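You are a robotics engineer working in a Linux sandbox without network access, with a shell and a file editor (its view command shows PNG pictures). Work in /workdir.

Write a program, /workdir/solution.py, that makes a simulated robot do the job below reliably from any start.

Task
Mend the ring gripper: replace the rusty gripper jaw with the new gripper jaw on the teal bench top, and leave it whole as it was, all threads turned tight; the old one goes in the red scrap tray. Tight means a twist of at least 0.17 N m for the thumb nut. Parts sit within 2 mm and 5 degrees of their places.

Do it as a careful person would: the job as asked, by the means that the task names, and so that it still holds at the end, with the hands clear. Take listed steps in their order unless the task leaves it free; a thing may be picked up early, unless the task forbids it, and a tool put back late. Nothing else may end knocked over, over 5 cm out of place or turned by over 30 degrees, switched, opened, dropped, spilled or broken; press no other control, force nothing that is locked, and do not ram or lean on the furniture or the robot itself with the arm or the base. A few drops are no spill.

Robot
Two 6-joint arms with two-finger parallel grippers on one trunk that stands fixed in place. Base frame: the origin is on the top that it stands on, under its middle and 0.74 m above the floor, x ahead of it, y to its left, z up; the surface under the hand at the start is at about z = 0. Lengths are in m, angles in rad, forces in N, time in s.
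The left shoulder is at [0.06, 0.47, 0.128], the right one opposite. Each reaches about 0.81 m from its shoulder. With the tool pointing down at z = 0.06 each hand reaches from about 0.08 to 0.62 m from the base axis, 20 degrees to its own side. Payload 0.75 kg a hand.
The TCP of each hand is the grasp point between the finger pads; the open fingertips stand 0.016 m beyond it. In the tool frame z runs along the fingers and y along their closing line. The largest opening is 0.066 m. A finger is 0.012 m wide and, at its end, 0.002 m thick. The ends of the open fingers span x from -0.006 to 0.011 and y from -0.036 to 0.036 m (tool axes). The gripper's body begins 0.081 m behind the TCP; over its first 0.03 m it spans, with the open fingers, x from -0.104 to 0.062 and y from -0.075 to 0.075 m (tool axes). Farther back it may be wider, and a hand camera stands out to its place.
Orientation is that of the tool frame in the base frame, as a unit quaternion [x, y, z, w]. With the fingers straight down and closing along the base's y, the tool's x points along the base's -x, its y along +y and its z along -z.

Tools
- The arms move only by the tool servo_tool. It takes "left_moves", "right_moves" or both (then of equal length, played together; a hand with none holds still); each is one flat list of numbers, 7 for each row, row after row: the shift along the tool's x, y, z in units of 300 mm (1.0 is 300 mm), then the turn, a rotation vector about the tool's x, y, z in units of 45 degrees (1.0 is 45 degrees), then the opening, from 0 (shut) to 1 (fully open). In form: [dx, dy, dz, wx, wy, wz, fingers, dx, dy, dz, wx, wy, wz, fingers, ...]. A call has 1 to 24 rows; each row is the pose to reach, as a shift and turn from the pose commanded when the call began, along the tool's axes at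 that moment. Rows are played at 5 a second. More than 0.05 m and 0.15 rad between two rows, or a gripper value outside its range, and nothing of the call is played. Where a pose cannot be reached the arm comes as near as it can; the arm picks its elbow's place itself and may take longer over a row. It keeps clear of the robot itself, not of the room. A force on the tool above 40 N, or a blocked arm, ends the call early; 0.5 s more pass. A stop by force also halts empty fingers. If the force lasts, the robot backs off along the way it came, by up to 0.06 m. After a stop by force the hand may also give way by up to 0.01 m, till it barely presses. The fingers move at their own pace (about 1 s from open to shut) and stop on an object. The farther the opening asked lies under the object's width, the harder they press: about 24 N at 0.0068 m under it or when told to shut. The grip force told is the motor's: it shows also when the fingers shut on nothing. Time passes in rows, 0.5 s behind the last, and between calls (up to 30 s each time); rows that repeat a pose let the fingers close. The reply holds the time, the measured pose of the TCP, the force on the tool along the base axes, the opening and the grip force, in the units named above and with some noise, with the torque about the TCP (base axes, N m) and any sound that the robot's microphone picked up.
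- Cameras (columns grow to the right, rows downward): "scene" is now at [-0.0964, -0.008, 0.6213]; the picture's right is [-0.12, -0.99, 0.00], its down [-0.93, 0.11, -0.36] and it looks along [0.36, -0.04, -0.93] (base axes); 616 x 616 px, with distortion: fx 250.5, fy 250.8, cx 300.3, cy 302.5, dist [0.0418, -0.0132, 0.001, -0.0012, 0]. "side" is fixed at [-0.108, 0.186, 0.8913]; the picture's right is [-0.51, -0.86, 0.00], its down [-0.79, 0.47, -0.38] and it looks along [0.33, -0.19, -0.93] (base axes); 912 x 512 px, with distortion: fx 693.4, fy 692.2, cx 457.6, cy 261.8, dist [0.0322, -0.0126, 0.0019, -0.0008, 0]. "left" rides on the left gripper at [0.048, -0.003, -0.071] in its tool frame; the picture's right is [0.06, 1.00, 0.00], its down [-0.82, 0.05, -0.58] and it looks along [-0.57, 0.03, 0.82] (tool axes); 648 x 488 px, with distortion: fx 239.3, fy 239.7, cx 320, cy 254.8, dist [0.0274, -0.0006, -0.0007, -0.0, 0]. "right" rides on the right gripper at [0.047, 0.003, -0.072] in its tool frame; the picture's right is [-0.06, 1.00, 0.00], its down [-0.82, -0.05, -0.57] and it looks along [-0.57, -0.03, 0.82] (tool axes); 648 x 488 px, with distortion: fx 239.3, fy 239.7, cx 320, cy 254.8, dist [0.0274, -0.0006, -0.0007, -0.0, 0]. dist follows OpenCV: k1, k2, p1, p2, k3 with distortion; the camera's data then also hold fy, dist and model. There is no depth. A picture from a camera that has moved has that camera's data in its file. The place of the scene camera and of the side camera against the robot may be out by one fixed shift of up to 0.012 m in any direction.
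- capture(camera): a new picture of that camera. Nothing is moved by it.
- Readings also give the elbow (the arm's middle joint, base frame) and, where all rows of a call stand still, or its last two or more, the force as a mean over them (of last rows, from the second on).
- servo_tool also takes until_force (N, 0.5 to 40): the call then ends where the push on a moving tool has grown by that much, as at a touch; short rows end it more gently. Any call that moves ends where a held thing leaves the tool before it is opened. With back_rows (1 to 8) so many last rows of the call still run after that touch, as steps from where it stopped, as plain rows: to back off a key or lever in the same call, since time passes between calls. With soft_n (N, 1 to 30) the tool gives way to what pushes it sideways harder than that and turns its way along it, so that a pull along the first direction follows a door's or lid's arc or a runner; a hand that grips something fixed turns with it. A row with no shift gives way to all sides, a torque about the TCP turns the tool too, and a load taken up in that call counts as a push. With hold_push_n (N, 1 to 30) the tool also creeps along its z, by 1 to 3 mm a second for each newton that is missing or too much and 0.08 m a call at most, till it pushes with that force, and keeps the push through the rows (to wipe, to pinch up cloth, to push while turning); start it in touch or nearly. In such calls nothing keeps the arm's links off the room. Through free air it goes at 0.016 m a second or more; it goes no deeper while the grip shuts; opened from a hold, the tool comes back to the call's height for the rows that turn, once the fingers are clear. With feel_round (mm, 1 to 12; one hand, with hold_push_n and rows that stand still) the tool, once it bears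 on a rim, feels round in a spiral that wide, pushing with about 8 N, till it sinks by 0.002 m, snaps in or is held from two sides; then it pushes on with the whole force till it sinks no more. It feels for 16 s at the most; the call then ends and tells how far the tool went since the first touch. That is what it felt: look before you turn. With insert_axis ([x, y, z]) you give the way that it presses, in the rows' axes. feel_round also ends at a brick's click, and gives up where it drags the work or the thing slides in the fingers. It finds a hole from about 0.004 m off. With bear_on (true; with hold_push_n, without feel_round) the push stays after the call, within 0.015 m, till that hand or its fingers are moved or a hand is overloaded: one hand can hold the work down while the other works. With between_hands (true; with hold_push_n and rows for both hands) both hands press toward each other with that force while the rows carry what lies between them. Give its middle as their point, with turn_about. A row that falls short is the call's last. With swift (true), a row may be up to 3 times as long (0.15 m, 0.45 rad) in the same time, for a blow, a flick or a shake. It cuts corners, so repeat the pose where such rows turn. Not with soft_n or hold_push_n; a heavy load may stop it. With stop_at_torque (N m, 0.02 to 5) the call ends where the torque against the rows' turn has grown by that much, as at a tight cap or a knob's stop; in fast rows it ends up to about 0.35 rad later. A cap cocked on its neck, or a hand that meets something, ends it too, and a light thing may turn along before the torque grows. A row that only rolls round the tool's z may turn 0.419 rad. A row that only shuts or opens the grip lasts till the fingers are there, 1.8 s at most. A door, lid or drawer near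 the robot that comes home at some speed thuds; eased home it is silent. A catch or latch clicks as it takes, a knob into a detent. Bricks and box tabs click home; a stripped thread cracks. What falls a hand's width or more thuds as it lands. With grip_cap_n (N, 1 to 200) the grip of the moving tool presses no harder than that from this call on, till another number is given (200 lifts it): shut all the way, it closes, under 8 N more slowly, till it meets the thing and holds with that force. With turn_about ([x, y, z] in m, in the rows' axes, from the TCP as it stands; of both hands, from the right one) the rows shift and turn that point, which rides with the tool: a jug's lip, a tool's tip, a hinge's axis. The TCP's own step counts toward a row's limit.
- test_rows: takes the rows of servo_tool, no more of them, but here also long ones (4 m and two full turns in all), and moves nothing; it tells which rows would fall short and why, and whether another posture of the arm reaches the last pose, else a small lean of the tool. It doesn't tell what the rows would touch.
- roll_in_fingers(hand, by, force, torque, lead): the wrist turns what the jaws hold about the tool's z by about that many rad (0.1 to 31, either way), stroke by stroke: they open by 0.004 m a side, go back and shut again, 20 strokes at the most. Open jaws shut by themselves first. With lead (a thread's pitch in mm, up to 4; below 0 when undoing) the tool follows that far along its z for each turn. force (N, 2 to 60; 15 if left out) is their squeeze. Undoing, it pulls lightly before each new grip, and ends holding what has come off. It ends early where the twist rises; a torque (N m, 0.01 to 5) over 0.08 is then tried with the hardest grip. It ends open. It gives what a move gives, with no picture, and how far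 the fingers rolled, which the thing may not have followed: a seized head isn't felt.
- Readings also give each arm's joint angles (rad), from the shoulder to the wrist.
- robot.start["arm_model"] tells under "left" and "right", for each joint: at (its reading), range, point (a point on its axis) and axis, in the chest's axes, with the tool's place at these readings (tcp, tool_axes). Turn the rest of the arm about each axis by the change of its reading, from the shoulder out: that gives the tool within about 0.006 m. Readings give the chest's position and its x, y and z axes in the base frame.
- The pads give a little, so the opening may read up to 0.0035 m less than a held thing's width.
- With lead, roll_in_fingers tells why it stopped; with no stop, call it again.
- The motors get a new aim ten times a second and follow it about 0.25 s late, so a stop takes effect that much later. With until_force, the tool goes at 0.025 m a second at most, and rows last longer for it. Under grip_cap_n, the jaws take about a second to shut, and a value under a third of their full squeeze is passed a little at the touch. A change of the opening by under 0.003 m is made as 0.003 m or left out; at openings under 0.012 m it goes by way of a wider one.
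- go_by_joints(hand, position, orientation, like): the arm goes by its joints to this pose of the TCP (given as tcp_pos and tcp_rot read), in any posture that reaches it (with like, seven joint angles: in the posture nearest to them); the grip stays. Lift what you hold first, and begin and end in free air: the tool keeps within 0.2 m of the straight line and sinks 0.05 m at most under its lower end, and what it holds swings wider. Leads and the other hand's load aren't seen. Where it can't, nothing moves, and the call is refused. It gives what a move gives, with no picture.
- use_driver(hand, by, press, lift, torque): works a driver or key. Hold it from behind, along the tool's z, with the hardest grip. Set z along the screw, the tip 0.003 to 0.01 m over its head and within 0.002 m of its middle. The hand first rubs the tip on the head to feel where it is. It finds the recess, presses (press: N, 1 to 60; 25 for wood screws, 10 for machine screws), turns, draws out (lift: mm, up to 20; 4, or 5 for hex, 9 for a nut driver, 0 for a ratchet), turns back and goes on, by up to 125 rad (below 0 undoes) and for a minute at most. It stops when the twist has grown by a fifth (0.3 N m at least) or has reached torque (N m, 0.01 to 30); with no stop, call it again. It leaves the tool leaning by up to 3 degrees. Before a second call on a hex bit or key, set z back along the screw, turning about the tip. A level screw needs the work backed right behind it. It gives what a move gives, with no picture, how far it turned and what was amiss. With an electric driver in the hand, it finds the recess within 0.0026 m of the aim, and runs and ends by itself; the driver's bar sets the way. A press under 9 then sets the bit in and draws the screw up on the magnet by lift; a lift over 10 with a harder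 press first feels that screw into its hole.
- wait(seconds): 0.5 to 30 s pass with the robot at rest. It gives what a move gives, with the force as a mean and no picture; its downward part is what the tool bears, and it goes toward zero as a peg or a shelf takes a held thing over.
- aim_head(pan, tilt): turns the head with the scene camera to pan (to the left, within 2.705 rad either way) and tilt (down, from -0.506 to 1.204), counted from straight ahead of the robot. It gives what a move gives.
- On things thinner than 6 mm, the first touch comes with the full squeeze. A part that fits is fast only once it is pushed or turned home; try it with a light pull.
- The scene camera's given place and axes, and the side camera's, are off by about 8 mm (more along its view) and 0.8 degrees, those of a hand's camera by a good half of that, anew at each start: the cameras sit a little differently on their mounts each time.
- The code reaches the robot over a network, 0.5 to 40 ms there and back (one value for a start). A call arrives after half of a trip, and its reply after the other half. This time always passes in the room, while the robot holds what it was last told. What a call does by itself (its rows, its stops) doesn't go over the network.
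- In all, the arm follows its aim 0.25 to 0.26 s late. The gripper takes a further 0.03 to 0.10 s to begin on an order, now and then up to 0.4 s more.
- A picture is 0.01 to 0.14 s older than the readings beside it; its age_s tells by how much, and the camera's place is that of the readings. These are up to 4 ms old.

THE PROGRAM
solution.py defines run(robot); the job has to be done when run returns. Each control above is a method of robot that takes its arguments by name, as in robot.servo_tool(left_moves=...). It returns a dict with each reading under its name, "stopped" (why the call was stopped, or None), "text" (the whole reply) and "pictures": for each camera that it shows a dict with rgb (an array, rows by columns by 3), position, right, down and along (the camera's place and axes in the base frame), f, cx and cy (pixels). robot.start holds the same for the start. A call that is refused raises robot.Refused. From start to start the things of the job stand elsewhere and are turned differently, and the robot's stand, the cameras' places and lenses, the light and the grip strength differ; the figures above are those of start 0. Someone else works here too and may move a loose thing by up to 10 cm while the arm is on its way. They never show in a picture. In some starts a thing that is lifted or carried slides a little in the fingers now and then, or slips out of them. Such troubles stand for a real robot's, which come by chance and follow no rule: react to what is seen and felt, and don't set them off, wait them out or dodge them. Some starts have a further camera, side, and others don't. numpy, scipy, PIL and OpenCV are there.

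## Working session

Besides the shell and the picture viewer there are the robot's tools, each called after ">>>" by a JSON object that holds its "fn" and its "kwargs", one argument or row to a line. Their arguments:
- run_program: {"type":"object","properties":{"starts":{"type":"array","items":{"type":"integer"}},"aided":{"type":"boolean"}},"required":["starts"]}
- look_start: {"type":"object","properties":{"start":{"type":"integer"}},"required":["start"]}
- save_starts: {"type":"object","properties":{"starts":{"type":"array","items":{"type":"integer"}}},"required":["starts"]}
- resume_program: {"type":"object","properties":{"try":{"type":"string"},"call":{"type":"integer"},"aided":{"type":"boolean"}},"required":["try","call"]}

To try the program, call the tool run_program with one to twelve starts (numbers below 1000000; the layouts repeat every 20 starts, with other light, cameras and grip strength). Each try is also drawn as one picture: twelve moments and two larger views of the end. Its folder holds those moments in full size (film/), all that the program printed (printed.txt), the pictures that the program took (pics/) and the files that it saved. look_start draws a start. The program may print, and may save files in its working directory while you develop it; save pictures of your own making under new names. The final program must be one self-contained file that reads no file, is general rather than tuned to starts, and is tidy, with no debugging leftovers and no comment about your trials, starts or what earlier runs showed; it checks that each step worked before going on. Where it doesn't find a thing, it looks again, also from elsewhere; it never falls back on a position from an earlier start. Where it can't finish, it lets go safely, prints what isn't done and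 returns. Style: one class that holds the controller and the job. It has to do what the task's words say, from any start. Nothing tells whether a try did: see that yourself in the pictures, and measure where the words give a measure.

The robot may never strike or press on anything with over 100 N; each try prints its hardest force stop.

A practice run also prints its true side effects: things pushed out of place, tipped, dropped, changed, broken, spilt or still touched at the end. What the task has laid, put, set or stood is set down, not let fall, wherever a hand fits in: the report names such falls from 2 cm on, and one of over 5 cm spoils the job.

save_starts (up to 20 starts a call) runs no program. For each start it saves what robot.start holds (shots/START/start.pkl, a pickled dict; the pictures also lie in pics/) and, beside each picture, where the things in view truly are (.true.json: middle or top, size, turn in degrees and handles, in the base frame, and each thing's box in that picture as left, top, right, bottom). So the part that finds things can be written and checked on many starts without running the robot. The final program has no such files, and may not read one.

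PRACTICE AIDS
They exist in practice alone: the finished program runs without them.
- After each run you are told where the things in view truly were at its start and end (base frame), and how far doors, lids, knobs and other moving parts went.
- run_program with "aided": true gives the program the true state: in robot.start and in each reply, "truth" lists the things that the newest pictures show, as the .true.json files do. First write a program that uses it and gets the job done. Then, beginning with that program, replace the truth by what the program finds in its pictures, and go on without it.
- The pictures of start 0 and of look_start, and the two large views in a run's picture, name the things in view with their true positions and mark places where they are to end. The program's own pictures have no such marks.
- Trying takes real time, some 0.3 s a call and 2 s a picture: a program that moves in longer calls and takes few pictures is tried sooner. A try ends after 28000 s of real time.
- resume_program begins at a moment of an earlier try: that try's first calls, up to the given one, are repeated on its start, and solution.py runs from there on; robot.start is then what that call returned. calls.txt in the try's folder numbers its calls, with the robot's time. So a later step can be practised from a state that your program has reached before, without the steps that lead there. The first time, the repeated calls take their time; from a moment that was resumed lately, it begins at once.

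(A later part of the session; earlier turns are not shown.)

```bash
cd /workdir && sed -n '/== screw on the thumb nut 1/,/== screw on the thumb nut 3/p' runs/020_start7/trace.txt | grep -v '> follow\|> travel' | sed 's/  */ /g; s/ sag .*//' | cut -c1-150; sed -n '/== check the/,$p' runs/020_start7/trace.txt | grep accept | head -3
```

```text
 651 730.9 == screw on the thumb nut 1
 651 730.9 > screw_on thumb nut 1
 651 730.9 > bring thumb nut 1 .
 651 730.9 > fetch thumb nut 1 .
 655 735.6 look#76 loc=True 0.80/84 corr [-0.7 0.8 0. -0. -0.2 0.1]
 655 735.6 accept thumb nut 1 True 0.86/48 [-0.9 0.1 -0.8 0.4 -0.4 -0.1] at [-111.5 2.4 -2.6 0.2 0.3 -90.1] true-est [ 1.5 -0.2 2.6] yaw -24.0 tilt 0
 661 740.5 look#77 loc=True 0.87/26 corr [ 0.3 -0.1 -0.6 0. 0.2 -0. ]
 661 740.5 accept thumb nut 1 True 0.82/49 [ 0.3 0.2 1.2 0.1 -0. 0. ] at [-111.2 2.6 -1.4 0.3 0.4 -90.1] true-est [ 1.2 -0.4 1.4] yaw -24.0 tilt 0
 665 744.3 look#78 loc=True 0.80/47 corr [-0.3 -0.2 0.2 0. 0. -0.1]
 load 0.82/33x1 held [ 1.2 0. 29.7] tilt [-1.1 -0.3] true-est [ 1.3 -0.2 1.6] yaw -24.0 tilt 0
 665 744.3 > wrist_span thumb nut 1
 665 744.3 < [130. 460.]
 665 744.3 > start_thread thumb nut 1 2.269 8.029
 665 744.3 > insert thumb nut 1 [251.7 72.6 69. ]
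 669 754.2 look#79 loc=True 0.67/398 corr [ 0.4 0.2 0.4 -0.1 -0. 0.1]
 load 0.82/33x1 held [ 0.4 -0.1 32. ] tilt [-1. -0.] to seat [ 0.4 0.2 39.9 -0.1 -0.1 130.4] true-est [ 0.6 -2.2 2.1] yaw -161.0 tilt 2
 672 757.3 > line_up [251.7 72.6 77.8]
 673 757.3 look#80 loc=True 0.61/311 corr [ 0.3 -0. -0.2 -0. 0.1 -0.1]
 load 0.81/34x1 held [ 0.3 0. 32.5] tilt [-1.7 0. ] to seat [ -0.2 -0.2 10.9 -0.6 1. 130.4] true-est [ 0.2 -2.1 3.1] yaw -161.0 tilt 1
 673 757.3 > land 0.006
 674 758.1 dip 3.0 moved [ 0.2 -0. -1.2] F [-1.5 0. 3.7]
 675 758.9 dip 5.0 moved [-0. -0. -4.8] F [-4.2 6.1 0.6]
 676 759.6 dip 7.0 moved [ 0.1 -0. -5.2] F [-1.2 2.8 2.6]
 677 760.3 dip 9.0 moved [-0.1 1.2 -7.4] F [-4.2 7.8 3.6]
 677 760.3 < False
 678 764.0 roll -5.76 tq 0.04 w 0.0206 tool [-0.3 0.6 34.5]
 678 764.0 > comes_off thumb nut 1
 679 764.7 dip -8.0 moved [-0.1 0. 0.2] F [ 7.3 -19. -9.7]
 679 764.7 < False
 686 777.2 roll -5.76 tq 0.01 w 0.0204 tool [-0.3 0.7 35.4]
 691 787.3 roll -5.76 tq 0.02 w 0.0209 tool [-0. 0.6 35.3]
 696 797.8 roll -5.76 tq 0.03 w 0.0206 tool [-0.2 0.7 35.2]
 701 807.8 roll -5.76 tq 0.03 w 0.0204 tool [-0.1 0.8 35.2]
 707 819.9 roll -5.76 tq 0.08 w 0.0209 tool [-0.6 1.2 35.5]
 714 831.5 roll -4.84 tq -0.05 w 0.0209 stop tool [ 0.2 0.4 36.1]
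 716 833.3 > tighten thumb nut 1
 722 838.3 roll -0.40 tq 0.31 w 0.0211 tool [ 0.7 -2.9 35.4]
 733 847.2 roll -0.40 tq 0.32 w 0.0211 tool [ 0.1 -2.2 36.2]
 739 852.4 roll -0.40 tq 0.25 w 0.0209 tool [ 0.6 -3.9 34.5]
 746 858.3 roll -0.40 tq 0.24 w 0.0209 tool [ 0.4 -2.6 35.4]
 754 865.0 roll -0.40 tq 0.29 w 0.0209 tool [ 0.3 -2.6 36.2]
 765 874.1 roll -0.40 tq 0.21 w 0.0209 tool [ 0.4 -3.3 35.6]
 767 876.0 < True
 767 876.0 > leave thumb nut 1
 771 879.4 look#81 loc=True 0.84/443 corr [-0.2 -0.1 -0.3 -0. -0.1 0.1]
 771 879.4 accept thumb nut 1 True 0.88/43 [ 0.8 -1.5 -3.3 -0.3 -0. -0.1] at [ 0.7 44.8 67.8 -0.7 -0.3 161.2] true-est [-0.1 0.2 1.2] yaw -161.0 tilt 
 771 879.4 == True 120 calls 196 s
 771 879.4 == screw on the thumb nut 2
 771 879.4 > screw_on thumb nut 2
 771 879.4 > bring thumb nut 2 .
 771 879.4 > fetch thumb nut 2 .
 775 884.5 look#82 loc=True 0.72/98 corr [-0.5 -0.1 0.9 -0.2 -0.1 0.1]
 775 884.5 accept thumb nut 2 True 0.93/52 [-0.6 -1.7 0.7 0.5 0.2 0. ] at [-111.6 -58.4 -2.6 0.3 -0.2 45.6] true-est [1.1 0.6 2.6] yaw 108.0 tilt 0
 781 889.4 look#83 loc=True 0.79/26 corr [-0.1 0.3 -0.2 0.3 0.2 -0.1]
 781 889.4 accept thumb nut 2 True 0.75/45 [ 0. 0.4 1.7 0.1 -0.2 -0. ] at [-111.6 -58. -1. 0.4 -0.4 45.5] true-est [1.1 0.2 1. ] yaw 108.0 tilt 0
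 787 894.9 look#84 loc=True 0.81/83 corr [-0. -0.2 -0.7 -0.2 -0.1 0. ]
 load 0.75/30x1 held [ 1.1 0. 28. ] tilt [-1. -0.1] true-est [0.7 0.9 1.9] yaw 109.0 tilt 1
 787 894.9 > wrist_span thumb nut 2
 787 894.9 < [120. 450.]
 787 894.9 > start_thread thumb nut 2 2.094 7.854
 787 894.9 > insert thumb nut 2 [212.1 5.5 69. ]
 792 905.1 look#85 loc=True 0.77/262 corr [ 0.3 0.8 0.5 -0.2 0.1 -0. ]
 load 0.81/34x1 held [ 0.8 0. 28.9] tilt [-2.1 -0.2] to seat [ 0.7 1.1 39.5 -1.1 -1.4 -119.2] true-est [ 0.2 -2. 2.5] yaw -56.0 tilt 1
 795 908.2 > line_up [212.1 5.5 77.8]
 796 908.2 look#86 loc=True 0.73/179 corr [-0.2 -0. -0.1 -0.1 -0.1 0.1]
 load 0.82/33x1 held [ 0.7 0.1 28.8] tilt [-1.9 -0.5] to seat [ 0.1 -0.1 12.4 -0.1 0.1 -119.4] true-est [ 0.9 -2.4 2.6] yaw -56.0 tilt 2
 798 909.0 look#87 loc=True 0.75/180 corr [-0.1 -0. -0. 0. -0.1 0. ]
 load 0.81/34x1 held [ 0.8 0.1 28.9] tilt [-2.1 -0.5] to seat [ 0.5 0.2 10.9 0.1 -0.1 -118.1] true-est [ 0.5 -1.7 3.1] yaw -55.0 tilt 2
 798 909.0 > land 0.006
 799 909.8 dip 3.0 moved [-0.1 -0. -3. ] F [-1.4 4.7 1.3]
 800 910.5 dip 5.0 moved [-0.4 -0.3 -5.3] F [-2.9 9.8 -1.7]
 801 911.3 dip 7.0 moved [-0.5 -0.4 -5.7] F [ 1.9 -4.2 3.6]
 802 912.0 dip 9.0 moved [-0.5 -0.3 -7.6] F [-4.7 14.1 -1.1]
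 802 912.0 < False
 803 915.6 roll -5.76 tq 0.03 w 0.0185 tool [-1.4 1.5 28.7]
 803 915.6 > comes_off thumb nut 2
 804 916.3 dip -8.0 moved [-0. -0.1 0.2] F [ 4.1 -8.5 -11.4]
 804 916.3 < False
 815 931.0 roll -5.76 tq 0.02 w 0.0209 tool [-0.6 0.9 34.1]
 821 941.8 roll -5.76 tq -0.01 w 0.0206 tool [-0.6 0.7 33.5]
 827 954.1 roll -5.76 tq 0.0 w 0.0204 tool [-0.7 0.8 33. ]
 833 965.7 roll -5.76 tq 0.05 w 0.0209 tool [-0.7 1. 35.1]
 840 977.7 roll -5.76 tq 0.03 w 0.0209 tool [-0.9 1. 35.1]
 851 993.0 roll -4.84 tq -0.15 w 0.0206 stop tool [-0.5 0.8 34.9]
 853 994.9 > tighten thumb nut 2
 859 999.9 roll -0.40 tq 0.29 w 0.0206 tool [-4.3 0.7 35.1]
 870 1009.1 roll -0.40 tq 0.29 w 0.0209 tool [-5.1 0.5 37.5]
 878 1015.7 roll -0.40 tq 0.28 w 0.0206 tool [-2.9 0.3 35.4]
 887 1023.2 roll -0.40 tq 0.24 w 0.0206 tool [-3. 0.5 36.2]
 898 1032.3 roll -0.40 tq 0.26 w 0.0206 tool [-4.4 0.5 33.1]
 904 1037.7 roll -0.40 tq 0.24 w 0.0206 tool [-3.6 0.7 36.2]
 906 1039.5 < True
 906 1039.5 > leave thumb nut 2
 910 1042.9 look#88 loc=True 0.73/411 corr [ 0.3 -0.5 0.3 0.2 0.4 -0.2]
 910 1042.9 accept thumb nut 2 True 0.84/41 [ 0.6 -1.5 -1.3 -0.1 -0. -0. ] at [-39.5 -21.1 67.6 2. 0.5 -87.3] true-est [ 0.5 -0. 1.4] yaw -138.0 tilt 
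 910 1042.9 == True 139 calls 211 s
 910 1042.9 == screw on the thumb nut 3
1061 1216.0   accept thumb nut 1 True 0.88/36 [ 0.8 -0.6 -2.8  0.1 -0.  -0. ] at [ 1.2 44.4 66.2  0.1 -0.  -0. ] true-est [-0.8  0.6  2.8] yaw -161.0 tilt 0
1063 1219.4   accept thumb nut 1 False 0.89/17 [ 1.9  3.7 -0.7 -0.2 -0.2 -0. ] at [ 3.1 48.1 65.5 -0.1 -0.2 -0. ] 
1065 1225.0   accept thumb nut 1 False 0.00/0 [ 0.  0.  0. -0.  0.  0.] at [ 1.2 44.4 66.2  0.1 -0.  -0. ] 
```

```bash
cd /workdir && cat build.sh && cat part1.py part2.py
```

```text
#!/bin/sh
cd /workdir && cat part1.py part2.py part3.py > base.py && cat base.py part4.py > job.py && python -c "import job" && wc -l job.py
"""Replaces the rusty jaw of the ring gripper.

All places are reckoned in a frame that is tied to the ring gripper as the scene camera first sees it. The
hand cameras measure the arms' errors against it, and every part is measured by fitting its edges.
"""
import itertools
from functools import partial
from types import SimpleNamespace as Record

import cv2
import numpy as np
from numpy.linalg import inv, norm

MM, DEG, TURN = 0.001, np.pi / 180, 2 * np.pi
HANDS = ('left', 'right')
SAME = np.eye(4)

# ---- The robot ------------------------------------------------------------------------------
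JOINTS = [0, 1, 3, 4, 5, 6]                                 # the readings that belong to real joints
FRICTION = np.array([2, 19, 7.0, 1.5, 3.5, 6.0]) * 1e-3     # lag of a moving joint behind its aim
JERK = np.array([1.3, 3, 2.5, 1.5, 2, 2.5]) * 1e-3          # scatter of a joint's small steps
FULL_OPENING, REACH = 66 * MM, (180 * MM, 560 * MM)
FINGER = np.array([[9.1, 0.19, 15.5], [-0.89, -0.11, 14.74],        # corners of a finger's outline:
                   [15.34, 17.73, -20], [-15.8, 3.99, -25]]) * MM   # two at the tip, two farther up
FINGER_BALLS = np.array([[4, 1, 11, 5], [3, 3, 0, 9], [0, 8, -20, 15], [0, 14, -50, 20]]) * MM
HAND_BALLS = np.array([[0, 55, -88, 28], [0, -55, -88, 28], [0, 0, -90, 30], [45, 0, -80, 20], [-45, 0, -125, 26],
                       [-82, 12, -120, 28], [-82, -12, -120, 28], [0, 0, -150, 40], [0, 0, -200, 45]]) * MM

# ---- The ring gripper, in its own frame -----------------------------------------------------
STUDS = [45 * MM * np.array([np.cos(a), np.sin(a)]) for a in np.radians([90, 210, 330])]
SLOTS = np.radians([30, 150, 270])
JAW_RADIUS, JAW_SEAT, COVER_SEAT, RING_SEAT, NUT_SEAT = 25.5 * MM, 42 * MM, 60 * MM, 65 * MM, 69 * MM
PITCH, THREAD = 1 * MM, 6 * MM
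TRAY_FLOOR = 4 * MM

# ---- Ways of working ------------------------------------------------------------------------
MARGIN, OVERHEAD, HOVER = 8 * MM, 15 * MM, 50 * MM          # room kept beside things, over them, and before a grip
CLEAR, GIVE = 2.5 * MM, 4.5 * MM                            # height before a landing, and the lag that tells of it
NUT_GRIP = 104 * MM                                         # height of the tool while it turns a nut
SEATING_TORQUE, TIGHT_TORQUE = 0.10, 0.125                  # a nut meets its seat; the wrist's reading at a tight one

# ---- Colours, as bounds on log(red / green), log(green / blue) and brightness against the bench's
TINTS = dict(teal=((-1.0, -0.2), (-0.35, 0.3), (0.2, 9)), orange=((0.3, 1.0), (0.55, 2.5), (0.35, 9)),
             red=((0.55, 2.0), (-0.4, 0.35), (0.15, 9)), brass=((-0.6, 0.4), (0.4, 2.5), (0.15, 9)),
             rust=((0.2, 0.8), (0.1, 0.7), (0.1, 0.9)), steel=((-0.17, 0.17), (-0.2, 0.2), (0.65, 9)))


class Trouble(Exception):
    """A step of the job did not work."""


# ---- Poses ----------------------------------------------------------------------------------
def frame(place=(0, 0, 0), turn=(0, 0, 0)):
    pose = np.eye(4)
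    pose[:3, :3] = cv2.Rodrigues(np.array(turn, float))[0]
    pose[:3, 3] = place
    return pose


def standing(x, y, z=0.0, yaw=0.0):
    return frame((x, y, z), (0, 0, yaw))


def pointing_down(place, yaw):
    """Tool pose with the fingers down and the hand's camera looking toward yaw."""
    return frame(place, (0, 0, yaw)) @ np.diag([-1.0, 1, -1, 1])


def turn_of(pose):
    r = pose[:3, :3]
    axis = np.array([r[2, 1] - r[1, 2], r[0, 2] - r[2, 0], r[1, 0] - r[0, 1]]) / 2
    sine, cosine = norm(axis), (np.trace(r) - 1) / 2
    if cosine < -0.9:
        return cv2.Rodrigues(r)[0].ravel()
    return axis * (np.arctan2(sine, cosine) / sine if sine > 1e-9 else 1)


def yaw_of(pose):
    return np.arctan2(pose[1, 0], pose[0, 0])


def heading(tool):
    """The yaw toward which the hand's camera looks."""
    return np.arctan2(-tool[0, 1], tool[1, 1])


def tilt_of(pose):
    return np.arccos(np.clip(pose[2, 2], -1, 1))


def wrapped(angle, period=TURN):
    return (angle + period / 2) % period - period / 2


def gap(pose, goal):
    """Shift and turn, in the axes of the common frame, that take pose to goal."""
    return np.r_[goal[:3, 3] - pose[:3, 3], turn_of(goal @ inv(pose))]


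def nudged(pose, step):
    moved = frame(turn=step[3:]) @ pose
    moved[:3, 3] = pose[:3, 3] + step[:3]
    return moved


def lifted(pose, height):
    return frame((0, 0, height)) @ pose


def placed(pose, points):
    return np.asarray(points) @ pose[:3, :3].T + pose[:3, 3]


def spread(shift, turn, axes=SAME):
    """Covariance of a pose from its standard deviations along and about the given axes."""
    both = np.kron(np.eye(2), axes[:3, :3])
    return both @ np.diag(np.r_[np.broadcast_to(shift, 3), np.broadcast_to(turn, 3)] ** 2) @ both.T


# ---- Shapes: edges to look for in pictures, and solids that hide them -------------------------
def circle(x, y, z, radius, count, dark=0):
    """Edge points as rows of place, direction and darker side (1 inside, -1 outside, 0 unknown)."""
    a = np.arange(count) * TURN / count
    zero = np.zeros(count)
    return np.c_[x + radius * np.cos(a), y + radius * np.sin(a), zero + z, -np.sin(a), np.cos(a), zero, zero + dark]


def line(start, end, count, dark=0):
    start, way = np.array(start, float), np.subtract(end, start)
    along = (np.arange(count)[:, None] + 0.5) / count
    return np.c_[start + way * along, np.tile(np.r_[way / norm(way), dark], (count, 1))]


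def rectangle(x0, x1, y0, y1, z, pitch, margin):
    corners = np.array([(x0, y0, z), (x1, y0, z), (x1, y1, z), (x0, y1, z)], float)
    sides = []
    for start, end in zip(corners, np.roll(corners, -1, 0)):
        length = norm(end - start)
        trim = (end - start) * margin / length
        sides.append(line(start + trim, end - trim, max(2, round((length - 2 * margin) / pitch))))
    return np.vstack(sides)


def box_edges(x0, x1, y0, y1, z0, z1):
    uprights = [line((x, y, z0 + 1), (x, y, z1 - 1), int((z1 - z0) / 3)) for x in (x0, x1) for y in (y0, y1)]
    return np.vstack([rectangle(x0, x1, y0, y1, z1, 1.5, 0.8)] + uprights)


def shape(edges, tubes=(), boxes=(), rounds=()):
    """Takes millimetres. A tube is x, y, z0, z1, outer and inner radius; a box is x0, x1, y0, y1, z0, z1.

    Tubes and boxes hide what lies behind them; rounds (x, y, z0, z1, radius) are cylinders seen by their outline.
    """
    edges = np.vstack(edges)
    edges[:, :3] *= MM
    corners = [circle(x, y, z, outer, 12)[:, :3] for x, y, z0, z1, outer, _ in tubes for z in (z0, z1)]
    corners += [list(itertools.product(box[:2], box[2:4], box[4:])) for box in boxes]
    return Record(edges=edges, tubes=np.reshape(tubes, (-1, 6)) * MM, boxes=np.reshape(boxes, (-1, 6)) * MM,
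                  rounds=np.reshape(rounds, (-1, 5)) * MM, corners=np.vstack(corners or [edges[:, :3] / MM]) * MM)


def outline(form, eye):
    """The edges of a shape, with the outlines of its rounds as they look from eye."""
    edges = [form.edges]
    for x, y, z0, z1, radius in form.rounds:
        low, high = (circle(x, y, z, radius, int(12 + 1400 * radius)) for z in (z0, z1))
        facing = ((eye - low[:, :3])[:, :2] * (low[:, :2] - (x, y))).sum(1) > 0
        edges += [high[facing != (eye[2] > z1)], low[facing != (eye[2] < z0)]]
        bearing, distance = np.arctan2(eye[1] - y, eye[0] - x), np.hypot(eye[0] - x, eye[1] - y)
        if distance > 1.5 * radius:
            for a in bearing + np.arccos(radius / distance) * np.array([-1, 1]):
                foot = np.array([x + radius * np.cos(a), y + radius * np.sin(a), 0])
                edges.append(line(foot + (0, 0, z0), foot + (0, 0, z1), int((z1 - z0) / (3 * MM)) + 1))
    return np.vstack(edges)


def hidden(points, eye, form, skin=0.25 * MM):
    """Which points a shape hides from eye; all in the shape's frame."""
    ray = eye - points
    ray[np.abs(ray) < 1e-9] = 1e-9
    covered = np.zeros(len(points), bool)
    for x, y, z0, z1, outer, inner in form.tubes:
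        cuts = (np.array([[z0 + skin], [z1 - skin]]) - points[:, 2]) / ray[:, 2]
        enter, leave = np.maximum(cuts.min(0), 0), np.minimum(cuts.max(0), 1)
        start, way = points[:, :2] - (x, y), ray[:, :2]
        nearest = np.clip(-(start * way).sum(1) / (way * way).sum(1), enter, leave)
        radii = norm(start + way * np.array([nearest, enter, leave])[..., None], axis=2)
        covered |= (leave > enter) & (radii[0] < outer - skin) & (radii.max(0) > inner + skin * (inner > 0))
    for box in form.boxes:
        cuts = (np.array([box[0::2] + skin, box[1::2] - skin])[:, None] - points) / ray
        covered |= np.minimum(cuts.max(0).min(1), 1) > np.maximum(cuts.min(0).max(1), 0)
    return covered


def distance_to(form, points):
    """How far points lie outside a shape's solids (bores count as filled); all in the shape's frame."""
    points = points[:, None]
    tubes, boxes = form.tubes, form.boxes
    aside = norm(points[..., :2] - tubes[:, :2], axis=2) - tubes[:, 4]
    above = np.maximum(points[..., 2] - tubes[:, 3], tubes[:, 2] - points[..., 2])
    beyond = np.concatenate([np.stack([aside, above, np.minimum(aside, 0)], 2),
                             np.maximum(points - boxes[:, 1::2], boxes[:, 0::2] - points)], 1)
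    return (norm(np.maximum(beyond, 0), axis=2) + np.minimum(beyond.max(2), 0)).min(1)


def body_shape():
    studs = np.array(STUDS) / MM
    screws = itertools.product((-54.3, 54.3), (-68.4, 68.4))
    posts = [(x, y, *size) for x, y in studs for size in ((49.6, 60, 6), (60, 76.8, 3))]
    return shape([rectangle(-66.4, 66.4, -80.44, 80.44, 9.4, 4, 8), circle(0, 0, 49.6, 55.05, 70)]
                 + [circle(x, y, 11.9, 5.15, 12, 1) for x, y in screws],
                 tubes=[(0, 0, 9.4, 49.6, 55.05, 0)] + [(*post, 0) for post in posts],
                 boxes=[(-66.4, 66.4, -80.44, 80.44, 0, 9.4)], rounds=posts)


def flange_shape(thickness, height, collar, bore):
    return shape([circle(0, 0, height, bore, 36), circle(0, 0, height, collar, 36), circle(0, 0, 0, bore, 24)]
                 + [circle(x, y, thickness, 3.2, 14) for x, y in np.array(STUDS) / MM],
                 tubes=[(0, 0, 0, thickness, 55, bore), (0, 0, 0, height, collar, bore)],
                 rounds=[(0, 0, 0, thickness, 55)])


def nut_shape():
    return shape([circle(0, 0, 34, 2.9, 12, 1)], tubes=[(0, 0, 20, 34, 10.8, 0), (0, 0, 0, 20, 6.5, 0)],
                 rounds=[(0, 0, 20, 34, 10.82), (0, 0, 0, 20, 6.5)])


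def jaw_shape():
    blocks = [(-16.5, 16.5, -7, 7, 0, 17.7), (-16.5, -9.5, -5, 5, 17.7, 39.8), (-16.5, -11.5, -4, 4, 39.8, 48)]
    return shape([box_edges(*block) for block in blocks] + [rectangle(-16.5, 16.5, -7, 7, 0, 2, 0.8)], boxes=blocks)


def tray_shape():
    walls = [(-65, -61, -50, 50), (61, 65, -50, 50), (-65, 65, -50, -46), (-65, 65, 46, 50)]
    return shape([rectangle(-65, 65, -50, 50, z, 6, 6) for z in (0, 30)], boxes=[(*wall, 0, 30) for wall in walls])


def grips(x, height, ahead, yaws):
    """Tool poses in a part's frame that hold its point x this far along the tool's x; millimetres and degrees."""
    return [pointing_down((x * MM, 0, height * MM), yaw * DEG) @ frame((-ahead * MM, 0, 0)) for yaw in yaws]


def resting(form, *turns):
    """Poses in which a shape lies on the bench, turned by these rotation vectors, with its middle over the origin."""
    poses = []
    for turn in turns:
        corners = placed(frame(turn=np.radians(turn)), form.corners)
        poses.append(frame(-np.r_[corners[:, :2].mean(0) * any(turn), corners[:, 2].min()], np.radians(turn)))
    return poses


def kind(form, area, yaws, turns=(), **handling):
    """A kind of thing: how it may stand and how large it looks (cm2), and how it is held and fitted."""
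    return Record(form=form, area=area, yaws=np.radians(yaws), rests=resting(form, (0, 0, 0), *turns), **handling)


def tolerances(aside, up, tilt, yaw):
    return np.r_[aside * MM, aside * MM, up * MM, tilt * DEG, tilt * DEG, yaw * DEG]


def thing(name, what, tint, seat=None):
    """Its state is 'home' in its seat, 'threaded' part way, 'held' in a hand, 'loose' at its pose, or 'lost'."""
    return Record(name=name, kind=what, tint=tint, seat=seat, state='lost' if seat is None else 'home',
                  pose=None, held=None)


BODY = body_shape()
MAST_FOOT = shape([circle(0, 0, 35, 52.5, 40)], tubes=[(0, 0, 0, 35, 52.5, 0), (0, 0, 35, 95, 41, 0)])
MAST_POLE = shape([circle(0, 0, 0, 21, 4)], tubes=[(0, 0, z, z + 100, 21, 0) for z in range(0, 500, 100)])
SHOULDER = shape([circle(0, 0, 0, 115, 4)], tubes=[(0, 0, 0, 30, 115, 0), (0, 0, 30, 170, 75, 0)])
MAST = [(MAST_FOOT, SAME), (MAST_POLE, frame((-0.008, 0, 0.09), (0, -0.24, 0)))]
LEAFLET = shape([line((0, -210, 0), (0, 210, 0), 2)], boxes=[(0, 30, y, y + 105, 0, 300) for y in range(-210, 210, 105)])
LEAFLET_LEAN = 27 * DEG

# width: as the fingers read it; space: the free radius it needs on the bench; catches: the heights over its
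# seat at which it sticks unless it is lined up within its tolerance.
TRAY = kind(tray_shape(), (40, 400), range(-90, 90, 6))
RING = kind(flange_shape(4, 20, 25.9, 22.5), (30, 200), range(-60, 60, 4), grips=grips(0, 23, 3, (270, 30, 150)),
            width=50.6 * MM, opening=66 * MM, space=80 * MM, catches=(19 * MM, 11.8 * MM),
            tolerance=tolerances(0.3, 1, 0.7, 0.3))
COVER = kind(flange_shape(5, 24, 21.8, 18.25), (30, 200), range(-60, 60, 4), grips=grips(0, 24, 3, (270, 30, 150)),
             width=43 * MM, opening=60 * MM, space=80 * MM, catches=(16.8 * MM,),
             tolerance=tolerances(0.3, 1, 0.7, 0.3))
NUT = kind(nut_shape(), (1, 20), range(0, 360, 15), [(85, 0, 0), (180, 0, 0)], grips=grips(0, 29, 1, range(0, 360, 30)),
           width=20.8 * MM, opening=32 * MM, space=45 * MM, catches=(8.8 * MM,), tolerance=tolerances(0.5, 1, 1, 20))
JAW = kind(jaw_shape(), (0.6, 20), range(0, 360, 10), [(90, 0, 0), (-90, 0, 0), (0, -90, 0), (0, 133, 0)],
           grips=grips(-2.5, 28, 4, (180, 0)), width=13.2 * MM, opening=28 * MM, space=50 * MM, catches=(7.6 * MM,),
           tolerance=tolerances(0.3, 1, 1, 0.5))


# ---- Pictures -------------------------------------------------------------------------------
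def make_view(picture):
    pose = np.eye(4)
    pose[:3] = np.c_[picture['right'], picture['down'], picture['along'], picture['position']]
    rgb = np.asarray(picture['rgb'], np.uint8)
    return Record(rgb=rgb, tone=cv2.GaussianBlur(np.sqrt(rgb.astype(np.float32) + 4), (0, 0), 0.5),
                  pose=frame(pose[:3, 3], turn_of(pose)), dist=np.array(picture.get('dist', np.zeros(5))),
                  matrix=np.array([[picture['f'], 0, picture['cx']],
                                   [0, picture.get('fy', picture['f']), picture['cy']], [0, 0, 1]]),
                  blind=np.zeros(rgb.shape[:2], bool), slopes=None, colours=None)


def pixels(view, points):
    seen = placed(inv(view.pose), points)
    x, y = np.moveaxis(seen[..., :2] / np.maximum(seen[..., 2:], 1e-3), -1, 0)
    r2 = np.minimum(x * x + y * y, 5)
    k1, k2, p1, p2, k3 = view.dist
    radial = 1 + r2 * (k1 + r2 * (k2 + r2 * k3))
    bent = np.stack([x * radial + 2 * p1 * x * y + p2 * (r2 + 2 * x * x),
                     y * radial + 2 * p2 * x * y + p1 * (r2 + 2 * y * y)], -1)
    return bent * view.matrix.diagonal()[:2] + view.matrix[:2, 2]


def on_level(view, spots, height):
    """Where the rays through these pixels meet a level plane."""
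    flat = cv2.undistortPoints(np.array(spots, float).reshape(-1, 1, 2), view.matrix, view.dist).reshape(-1, 2)
    rays = np.c_[flat, np.ones(len(flat))] @ view.pose[:3, :3].T
    return view.pose[:3, 3] + rays * (height - view.pose[2, 3]) / np.minimum(rays[:, 2:], -1e-3)


def in_sight(view, spots, margin=3):
    height, width = view.blind.shape
    inside = ((spots >= margin) & (spots < (width - margin, height - margin))).all(-1)
    inside[inside] = ~view.blind[spots[inside, 1].astype(int), spots[inside, 0].astype(int)]
    return inside


def shown(view, mask, points):
    """Which points are in sight at pixels of the mask."""
    spots = pixels(view, points)
    seen = in_sight(view, spots)
    seen[seen] = mask[spots[seen, 1].round().astype(int), spots[seen, 0].round().astype(int)]
    return seen


def tinted(view, tint):
    """The pixels of a colour; the teal of the bench sets the picture's colour balance and brightness."""
    if view.colours is None:
        red, green, blue = np.moveaxis(cv2.blur(view.rgb, (3, 3)).astype(np.float32) + 8, -1, 0)
        view.colours = np.stack([np.log(red / green), np.log(green / blue), green], -1)
        bench = view.colours[(view.colours[..., 0] < -0.18) & (np.abs(view.colours[..., 1]) < 0.25)]
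        usual = np.median(bench, 0) if len(bench) > 3000 else (-0.36, 0, 130)
        view.colours = (view.colours - (usual[0] + 0.38, usual[1] + 0.04, 0)) / (1, 1, usual[2])
    low, high = np.transpose(TINTS[tint])
    return ((view.colours > low) & (view.colours < high)).all(-1) & ~view.blind


def covered(view, solids, grow=0):
    """The pixels that the convex outlines of [(shape, pose)] cover."""
    mask = np.zeros(view.blind.shape, np.uint8)
    for form, pose in solids:
        corners = placed(pose, form.corners)
        corners = corners[placed(inv(view.pose), corners)[:, 2] > 0.02]
        if len(corners) > 2:
            cv2.fillConvexPoly(mask, cv2.convexHull(pixels(view, corners).round().astype(np.int32)), 1)
    return cv2.dilate(mask, np.ones((2 * grow + 1, 2 * grow + 1), np.uint8)) > 0


def patches(view, mask, area, height):
    """Places, at this height, of the mask's patches with an area in the given range (cm2); the largest first."""
    mask = cv2.morphologyEx(mask.astype(np.uint8), cv2.MORPH_CLOSE, np.ones((3, 3), np.uint8))
    _, _, stats, centres = cv2.connectedComponentsWithStats(mask)
    if len(centres) < 2:
        return []
    places = on_level(view, centres[1:], height)
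    areas = stats[1:, cv2.CC_STAT_AREA] * (100 * placed(inv(view.pose), places)[:, 2] / view.matrix[0, 0]) ** 2
    within = (areas > area[0]) & (areas < area[1]) & (stats[1:, cv2.CC_STAT_AREA] > 8)
    within &= (places[:, 0] > -0.1) & (places[:, 0] < 0.6) & (np.abs(places[:, 1]) < 0.5)
    return list(places[within][np.argsort(-areas[within])])


def visible_edges(view, parts, pose, blockers=()):
    """Edge points of rigidly joined parts [(shape, pose within the whole)] that the view should show."""
    eye, rows = view.pose[:3, 3], []
    for form, within in parts:
        where = pose @ within
        edges = outline(form, placed(inv(where), eye))
        rows.append(np.c_[placed(where, edges[:, :3]), edges[:, 3:6] @ where[:3, :3].T, edges[:, 6]])
    rows = np.vstack(rows)
    rows = rows[in_sight(view, pixels(view, rows[:, :3]))]
    for form, where in [(form, pose @ within) for form, within in parts] + list(blockers):
        back = inv(where)
        rows = rows[~hidden(placed(back, rows[:, :3]), placed(back, eye), form)]
    spots = pixels(view, rows[:, :3])
    along = pixels(view, rows[:, :3] + 1e-4 * rows[:, 3:6]) - spots
    across = along[:, ::-1] * (-1, 1) / np.maximum(norm(along, axis=1, keepdims=True), 1e-9)
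    return Record(points=rows[:, :3], spots=spots, across=across, dark=rows[:, 6])


def find_edges(view, edges, reach):
    """How far across each expected edge the picture's edge lies, and whether there is one."""
    steps = np.arange(-reach - 1, reach + 1.01, 0.5)
    along = edges.across[:, None, ::-1] * (-1, 1)
    rays = edges.spots[:, None] + steps[:, None] * edges.across[:, None]
    profile = sum(cv2.remap(view.tone, (rays + side * along).astype(np.float32), None, cv2.INTER_LINEAR,
                            borderMode=cv2.BORDER_REPLICATE) for side in (-1, 0, 1)) / 3
    change = profile[:, 2:] - profile[:, :-2]
    strength = norm(change, axis=2)
    middle, steps = strength[:, 1:-1], steps[2:-2]
    peak = (middle >= strength[:, :-2]) & (middle > strength[:, 2:]) & (middle > 0.25)
    peak &= change[:, 1:-1].sum(2) * edges.dark[:, None] >= 0
    score = peak * np.minimum(middle, 1.2) * np.exp(-(steps / reach) ** 2)
    best, row = score.argmax(1), np.arange(len(score))
    before, top, after = strength[row, best], strength[row, best + 1], strength[row, best + 2]
    offset = steps[best] + 0.25 * (before - after) / np.minimum(before - 2 * top + after, -1e-6)
    found = score.max(1) > 0
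    return np.where(found, offset, 0), found


def fit_pose(view, parts, guess, doubt, blockers=(), reaches=(5, 3, 2, 2), start=None):
    """Pose of rigidly joined parts that best explains the picture's edges, given a guess and its covariance."""
    pose = guess if start is None else start
    for reach in reaches:
        edges = visible_edges(view, parts, pose, blockers)
        if len(edges.points) < 8:
            return Record(pose=guess, doubt=doubt, share=0.0, count=0)
        offset, found = find_edges(view, edges, reach)
        pull = np.stack([((pixels(view, edges.points + 1e-5 * axis) - edges.spots) * edges.across).sum(1)
                         for axis in np.eye(3)], 1) / 1e-5
        slope = np.c_[pull, np.cross(edges.points - pose[:3, 3], pull)]
        drift, step = gap(guess, pose), np.zeros(6)
        for scale in (reach / 2, reach / 3, reach / 5, reach / 5):
            weight = found / (1 + ((offset - slope @ step) / scale) ** 2) / 0.7 ** 2
            knowledge = slope.T @ (slope * weight[:, None]) + inv(doubt)
            step = np.linalg.solve(knowledge, slope.T @ (weight * offset) - inv(doubt) @ drift)
        pose = nudged(pose, step)
    matched = found & (np.abs(offset - slope @ step) < 0.8)
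    return Record(pose=pose, doubt=inv(knowledge), share=matched.mean(), count=int(matched.sum()))


def best_shift(view, edges, reach, border=60):
    """The shift in pixels, within reach, that lays the expected edges best on the picture's, and its score."""
    if view.slopes is None:
        smooth = cv2.GaussianBlur(view.tone, (0, 0), 0.9)
        gx, gy = (cv2.Sobel(smooth, -1, *order) / 8 * ~view.blind[..., None] for order in ((1, 0), (0, 1)))
        view.slopes = [np.pad(np.clip(norm(c * gx + s * gy, axis=2) - norm(c * gy - s * gx, axis=2), 0, 0.5), border)
                       for c, s in circle(0, 0, 0, 1, 24)[:12, :2].astype(np.float32)]
    score = np.zeros((2 * reach + 1, 2 * reach + 1), np.float32)
    ways = np.round(np.arctan2(edges.across[:, 1], edges.across[:, 0]) / (15 * DEG)).astype(int) % 12
    for (u, v), way in zip(edges.spots.round().astype(int) + border - reach, ways):
        score += view.slopes[way][v:v + 2 * reach + 1, u:u + 2 * reach + 1]
    best = np.unravel_index(score.argmax(), score.shape)
    return np.array(best[::-1]) - reach, score.max() / (len(edges.spots) + 20)


def best_fit(view, parts, guesses, doubt, blockers, reach, keep=4):
    """Slides each guess sideways by up to reach pixels onto the picture's edges, and fits the most promising."""
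    starts = []
    for guess in guesses:
        edges = visible_edges(view, parts, guess, blockers)
        if len(edges.points) >= 12:
            shift, score = best_shift(view, edges, reach)
            middle = edges.spots.mean(0)
            here, there = on_level(view, [middle, middle + shift], edges.points[:, 2].mean())
            starts.append((score, frame(there - here) @ guess))
    starts.sort(key=lambda start: -start[0])
    fits = [fit_pose(view, parts, start, doubt, blockers) for _, start in starts[:keep]]
    return max(fits, key=merit, default=Record(pose=None, share=0.0, count=0))


def merit(fit):
    return fit.share * fit.count / (fit.count + 20)


def finger_corners(opening, side):
    return (FINGER + (0, opening / 2, 0)) * (1, side, 1)


def finger_shape(opening):
    edges = []
    for side in (1, -1):
        near, far, top, inner = finger_corners(opening, side) / MM
        edges += [line(near + 0.1 * (top - near), near + 0.75 * (top - near), 14, -side),
                  line(near + 0.2 * (far - near), near + 0.8 * (far - near), 5, side),
                  line(far + 0.05 * (inner - far), inner, 16, side)]
    return shape(edges)


def mask_fingers(view, tool, opening):
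    """Marks the part of a hand camera's picture that the fingers may cover."""
    mask = np.zeros(view.blind.shape, np.uint8)
    for side in (1, -1):
        near, far, top, inner = pixels(view, placed(tool, finger_corners(opening, side)))
        shoulder = near + 0.62 * (top - near)
        beyond = (side * 900, -25)
        polygon = [near, shoulder, shoulder + beyond, shoulder + (side * 900, 600), far + 4 * (inner - far), far]
        cv2.fillPoly(mask, [np.round(polygon).astype(np.int32)], 1)
    view.blind = cv2.dilate(mask, np.ones((7, 7), np.uint8)) > 0


def find_mast(view):
    """Pose of the mast's foot, by its outline against the bench."""
    bench = Record(**vars(view))
    bench.tone = cv2.GaussianBlur(np.dstack([2 * tinted(view, 'teal')] * 3).astype(np.float32), (0, 0), 0.7)
    bench.slopes = None
    fit = best_fit(bench, [(MAST_FOOT, SAME)], [SAME], spread((0.01, 0.01, 0.002), 0.1 * DEG), MAST[1:], 12)
    return standing(*fit.pose[:2, 3]) if fit.share > 0.6 else SAME


def find_leaflet(view, known):
    """Pose of the leaflet's foot line: the nearest long, straight border between the bench and paper."""
    xs, ys = np.arange(0.1, 0.7, 2.5 * MM), np.arange(-0.5, 0.5, 5 * MM)
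    grid = np.stack(np.broadcast_arrays(xs[None], ys[:, None], 0.0), -1)
    bench, unknown = shown(view, tinted(view, 'teal'), grid), shown(view, known, grid)
    paper = shown(view, tinted(view, 'steel'), grid) & ~unknown
    border = grid[:, :-34][(bench | unknown)[:, :-34] & ~bench[:, 1:-33] & paper[:, 2:-32] & ~paper[:, :-34]
                           & ~np.any([bench[:, i:i - 34] for i in range(2, 34)], 0)]
    lines = []
    for yaw in np.radians(np.arange(-45, 46)):
        ahead, along, _ = placed(standing(0, 0, 0, -yaw), border).T
        for distance in np.arange(0.1, 0.7, 4 * MM):
            on_line = np.sort(along[np.abs(ahead - distance) < 5 * MM])
            if len(on_line) > 25:
                lines.append((len(on_line), distance, yaw, on_line[1], on_line[-2]))
    if not lines:
        return None
    nearest = min(one[1] for one in lines)
    _, distance, yaw, low, high = max(one for one in lines if one[1] < nearest + 0.03)
    return standing(0, 0, 0, yaw) @ frame((distance, (low + high) / 2, 0), (0, LEAFLET_LEAN, 0))
```

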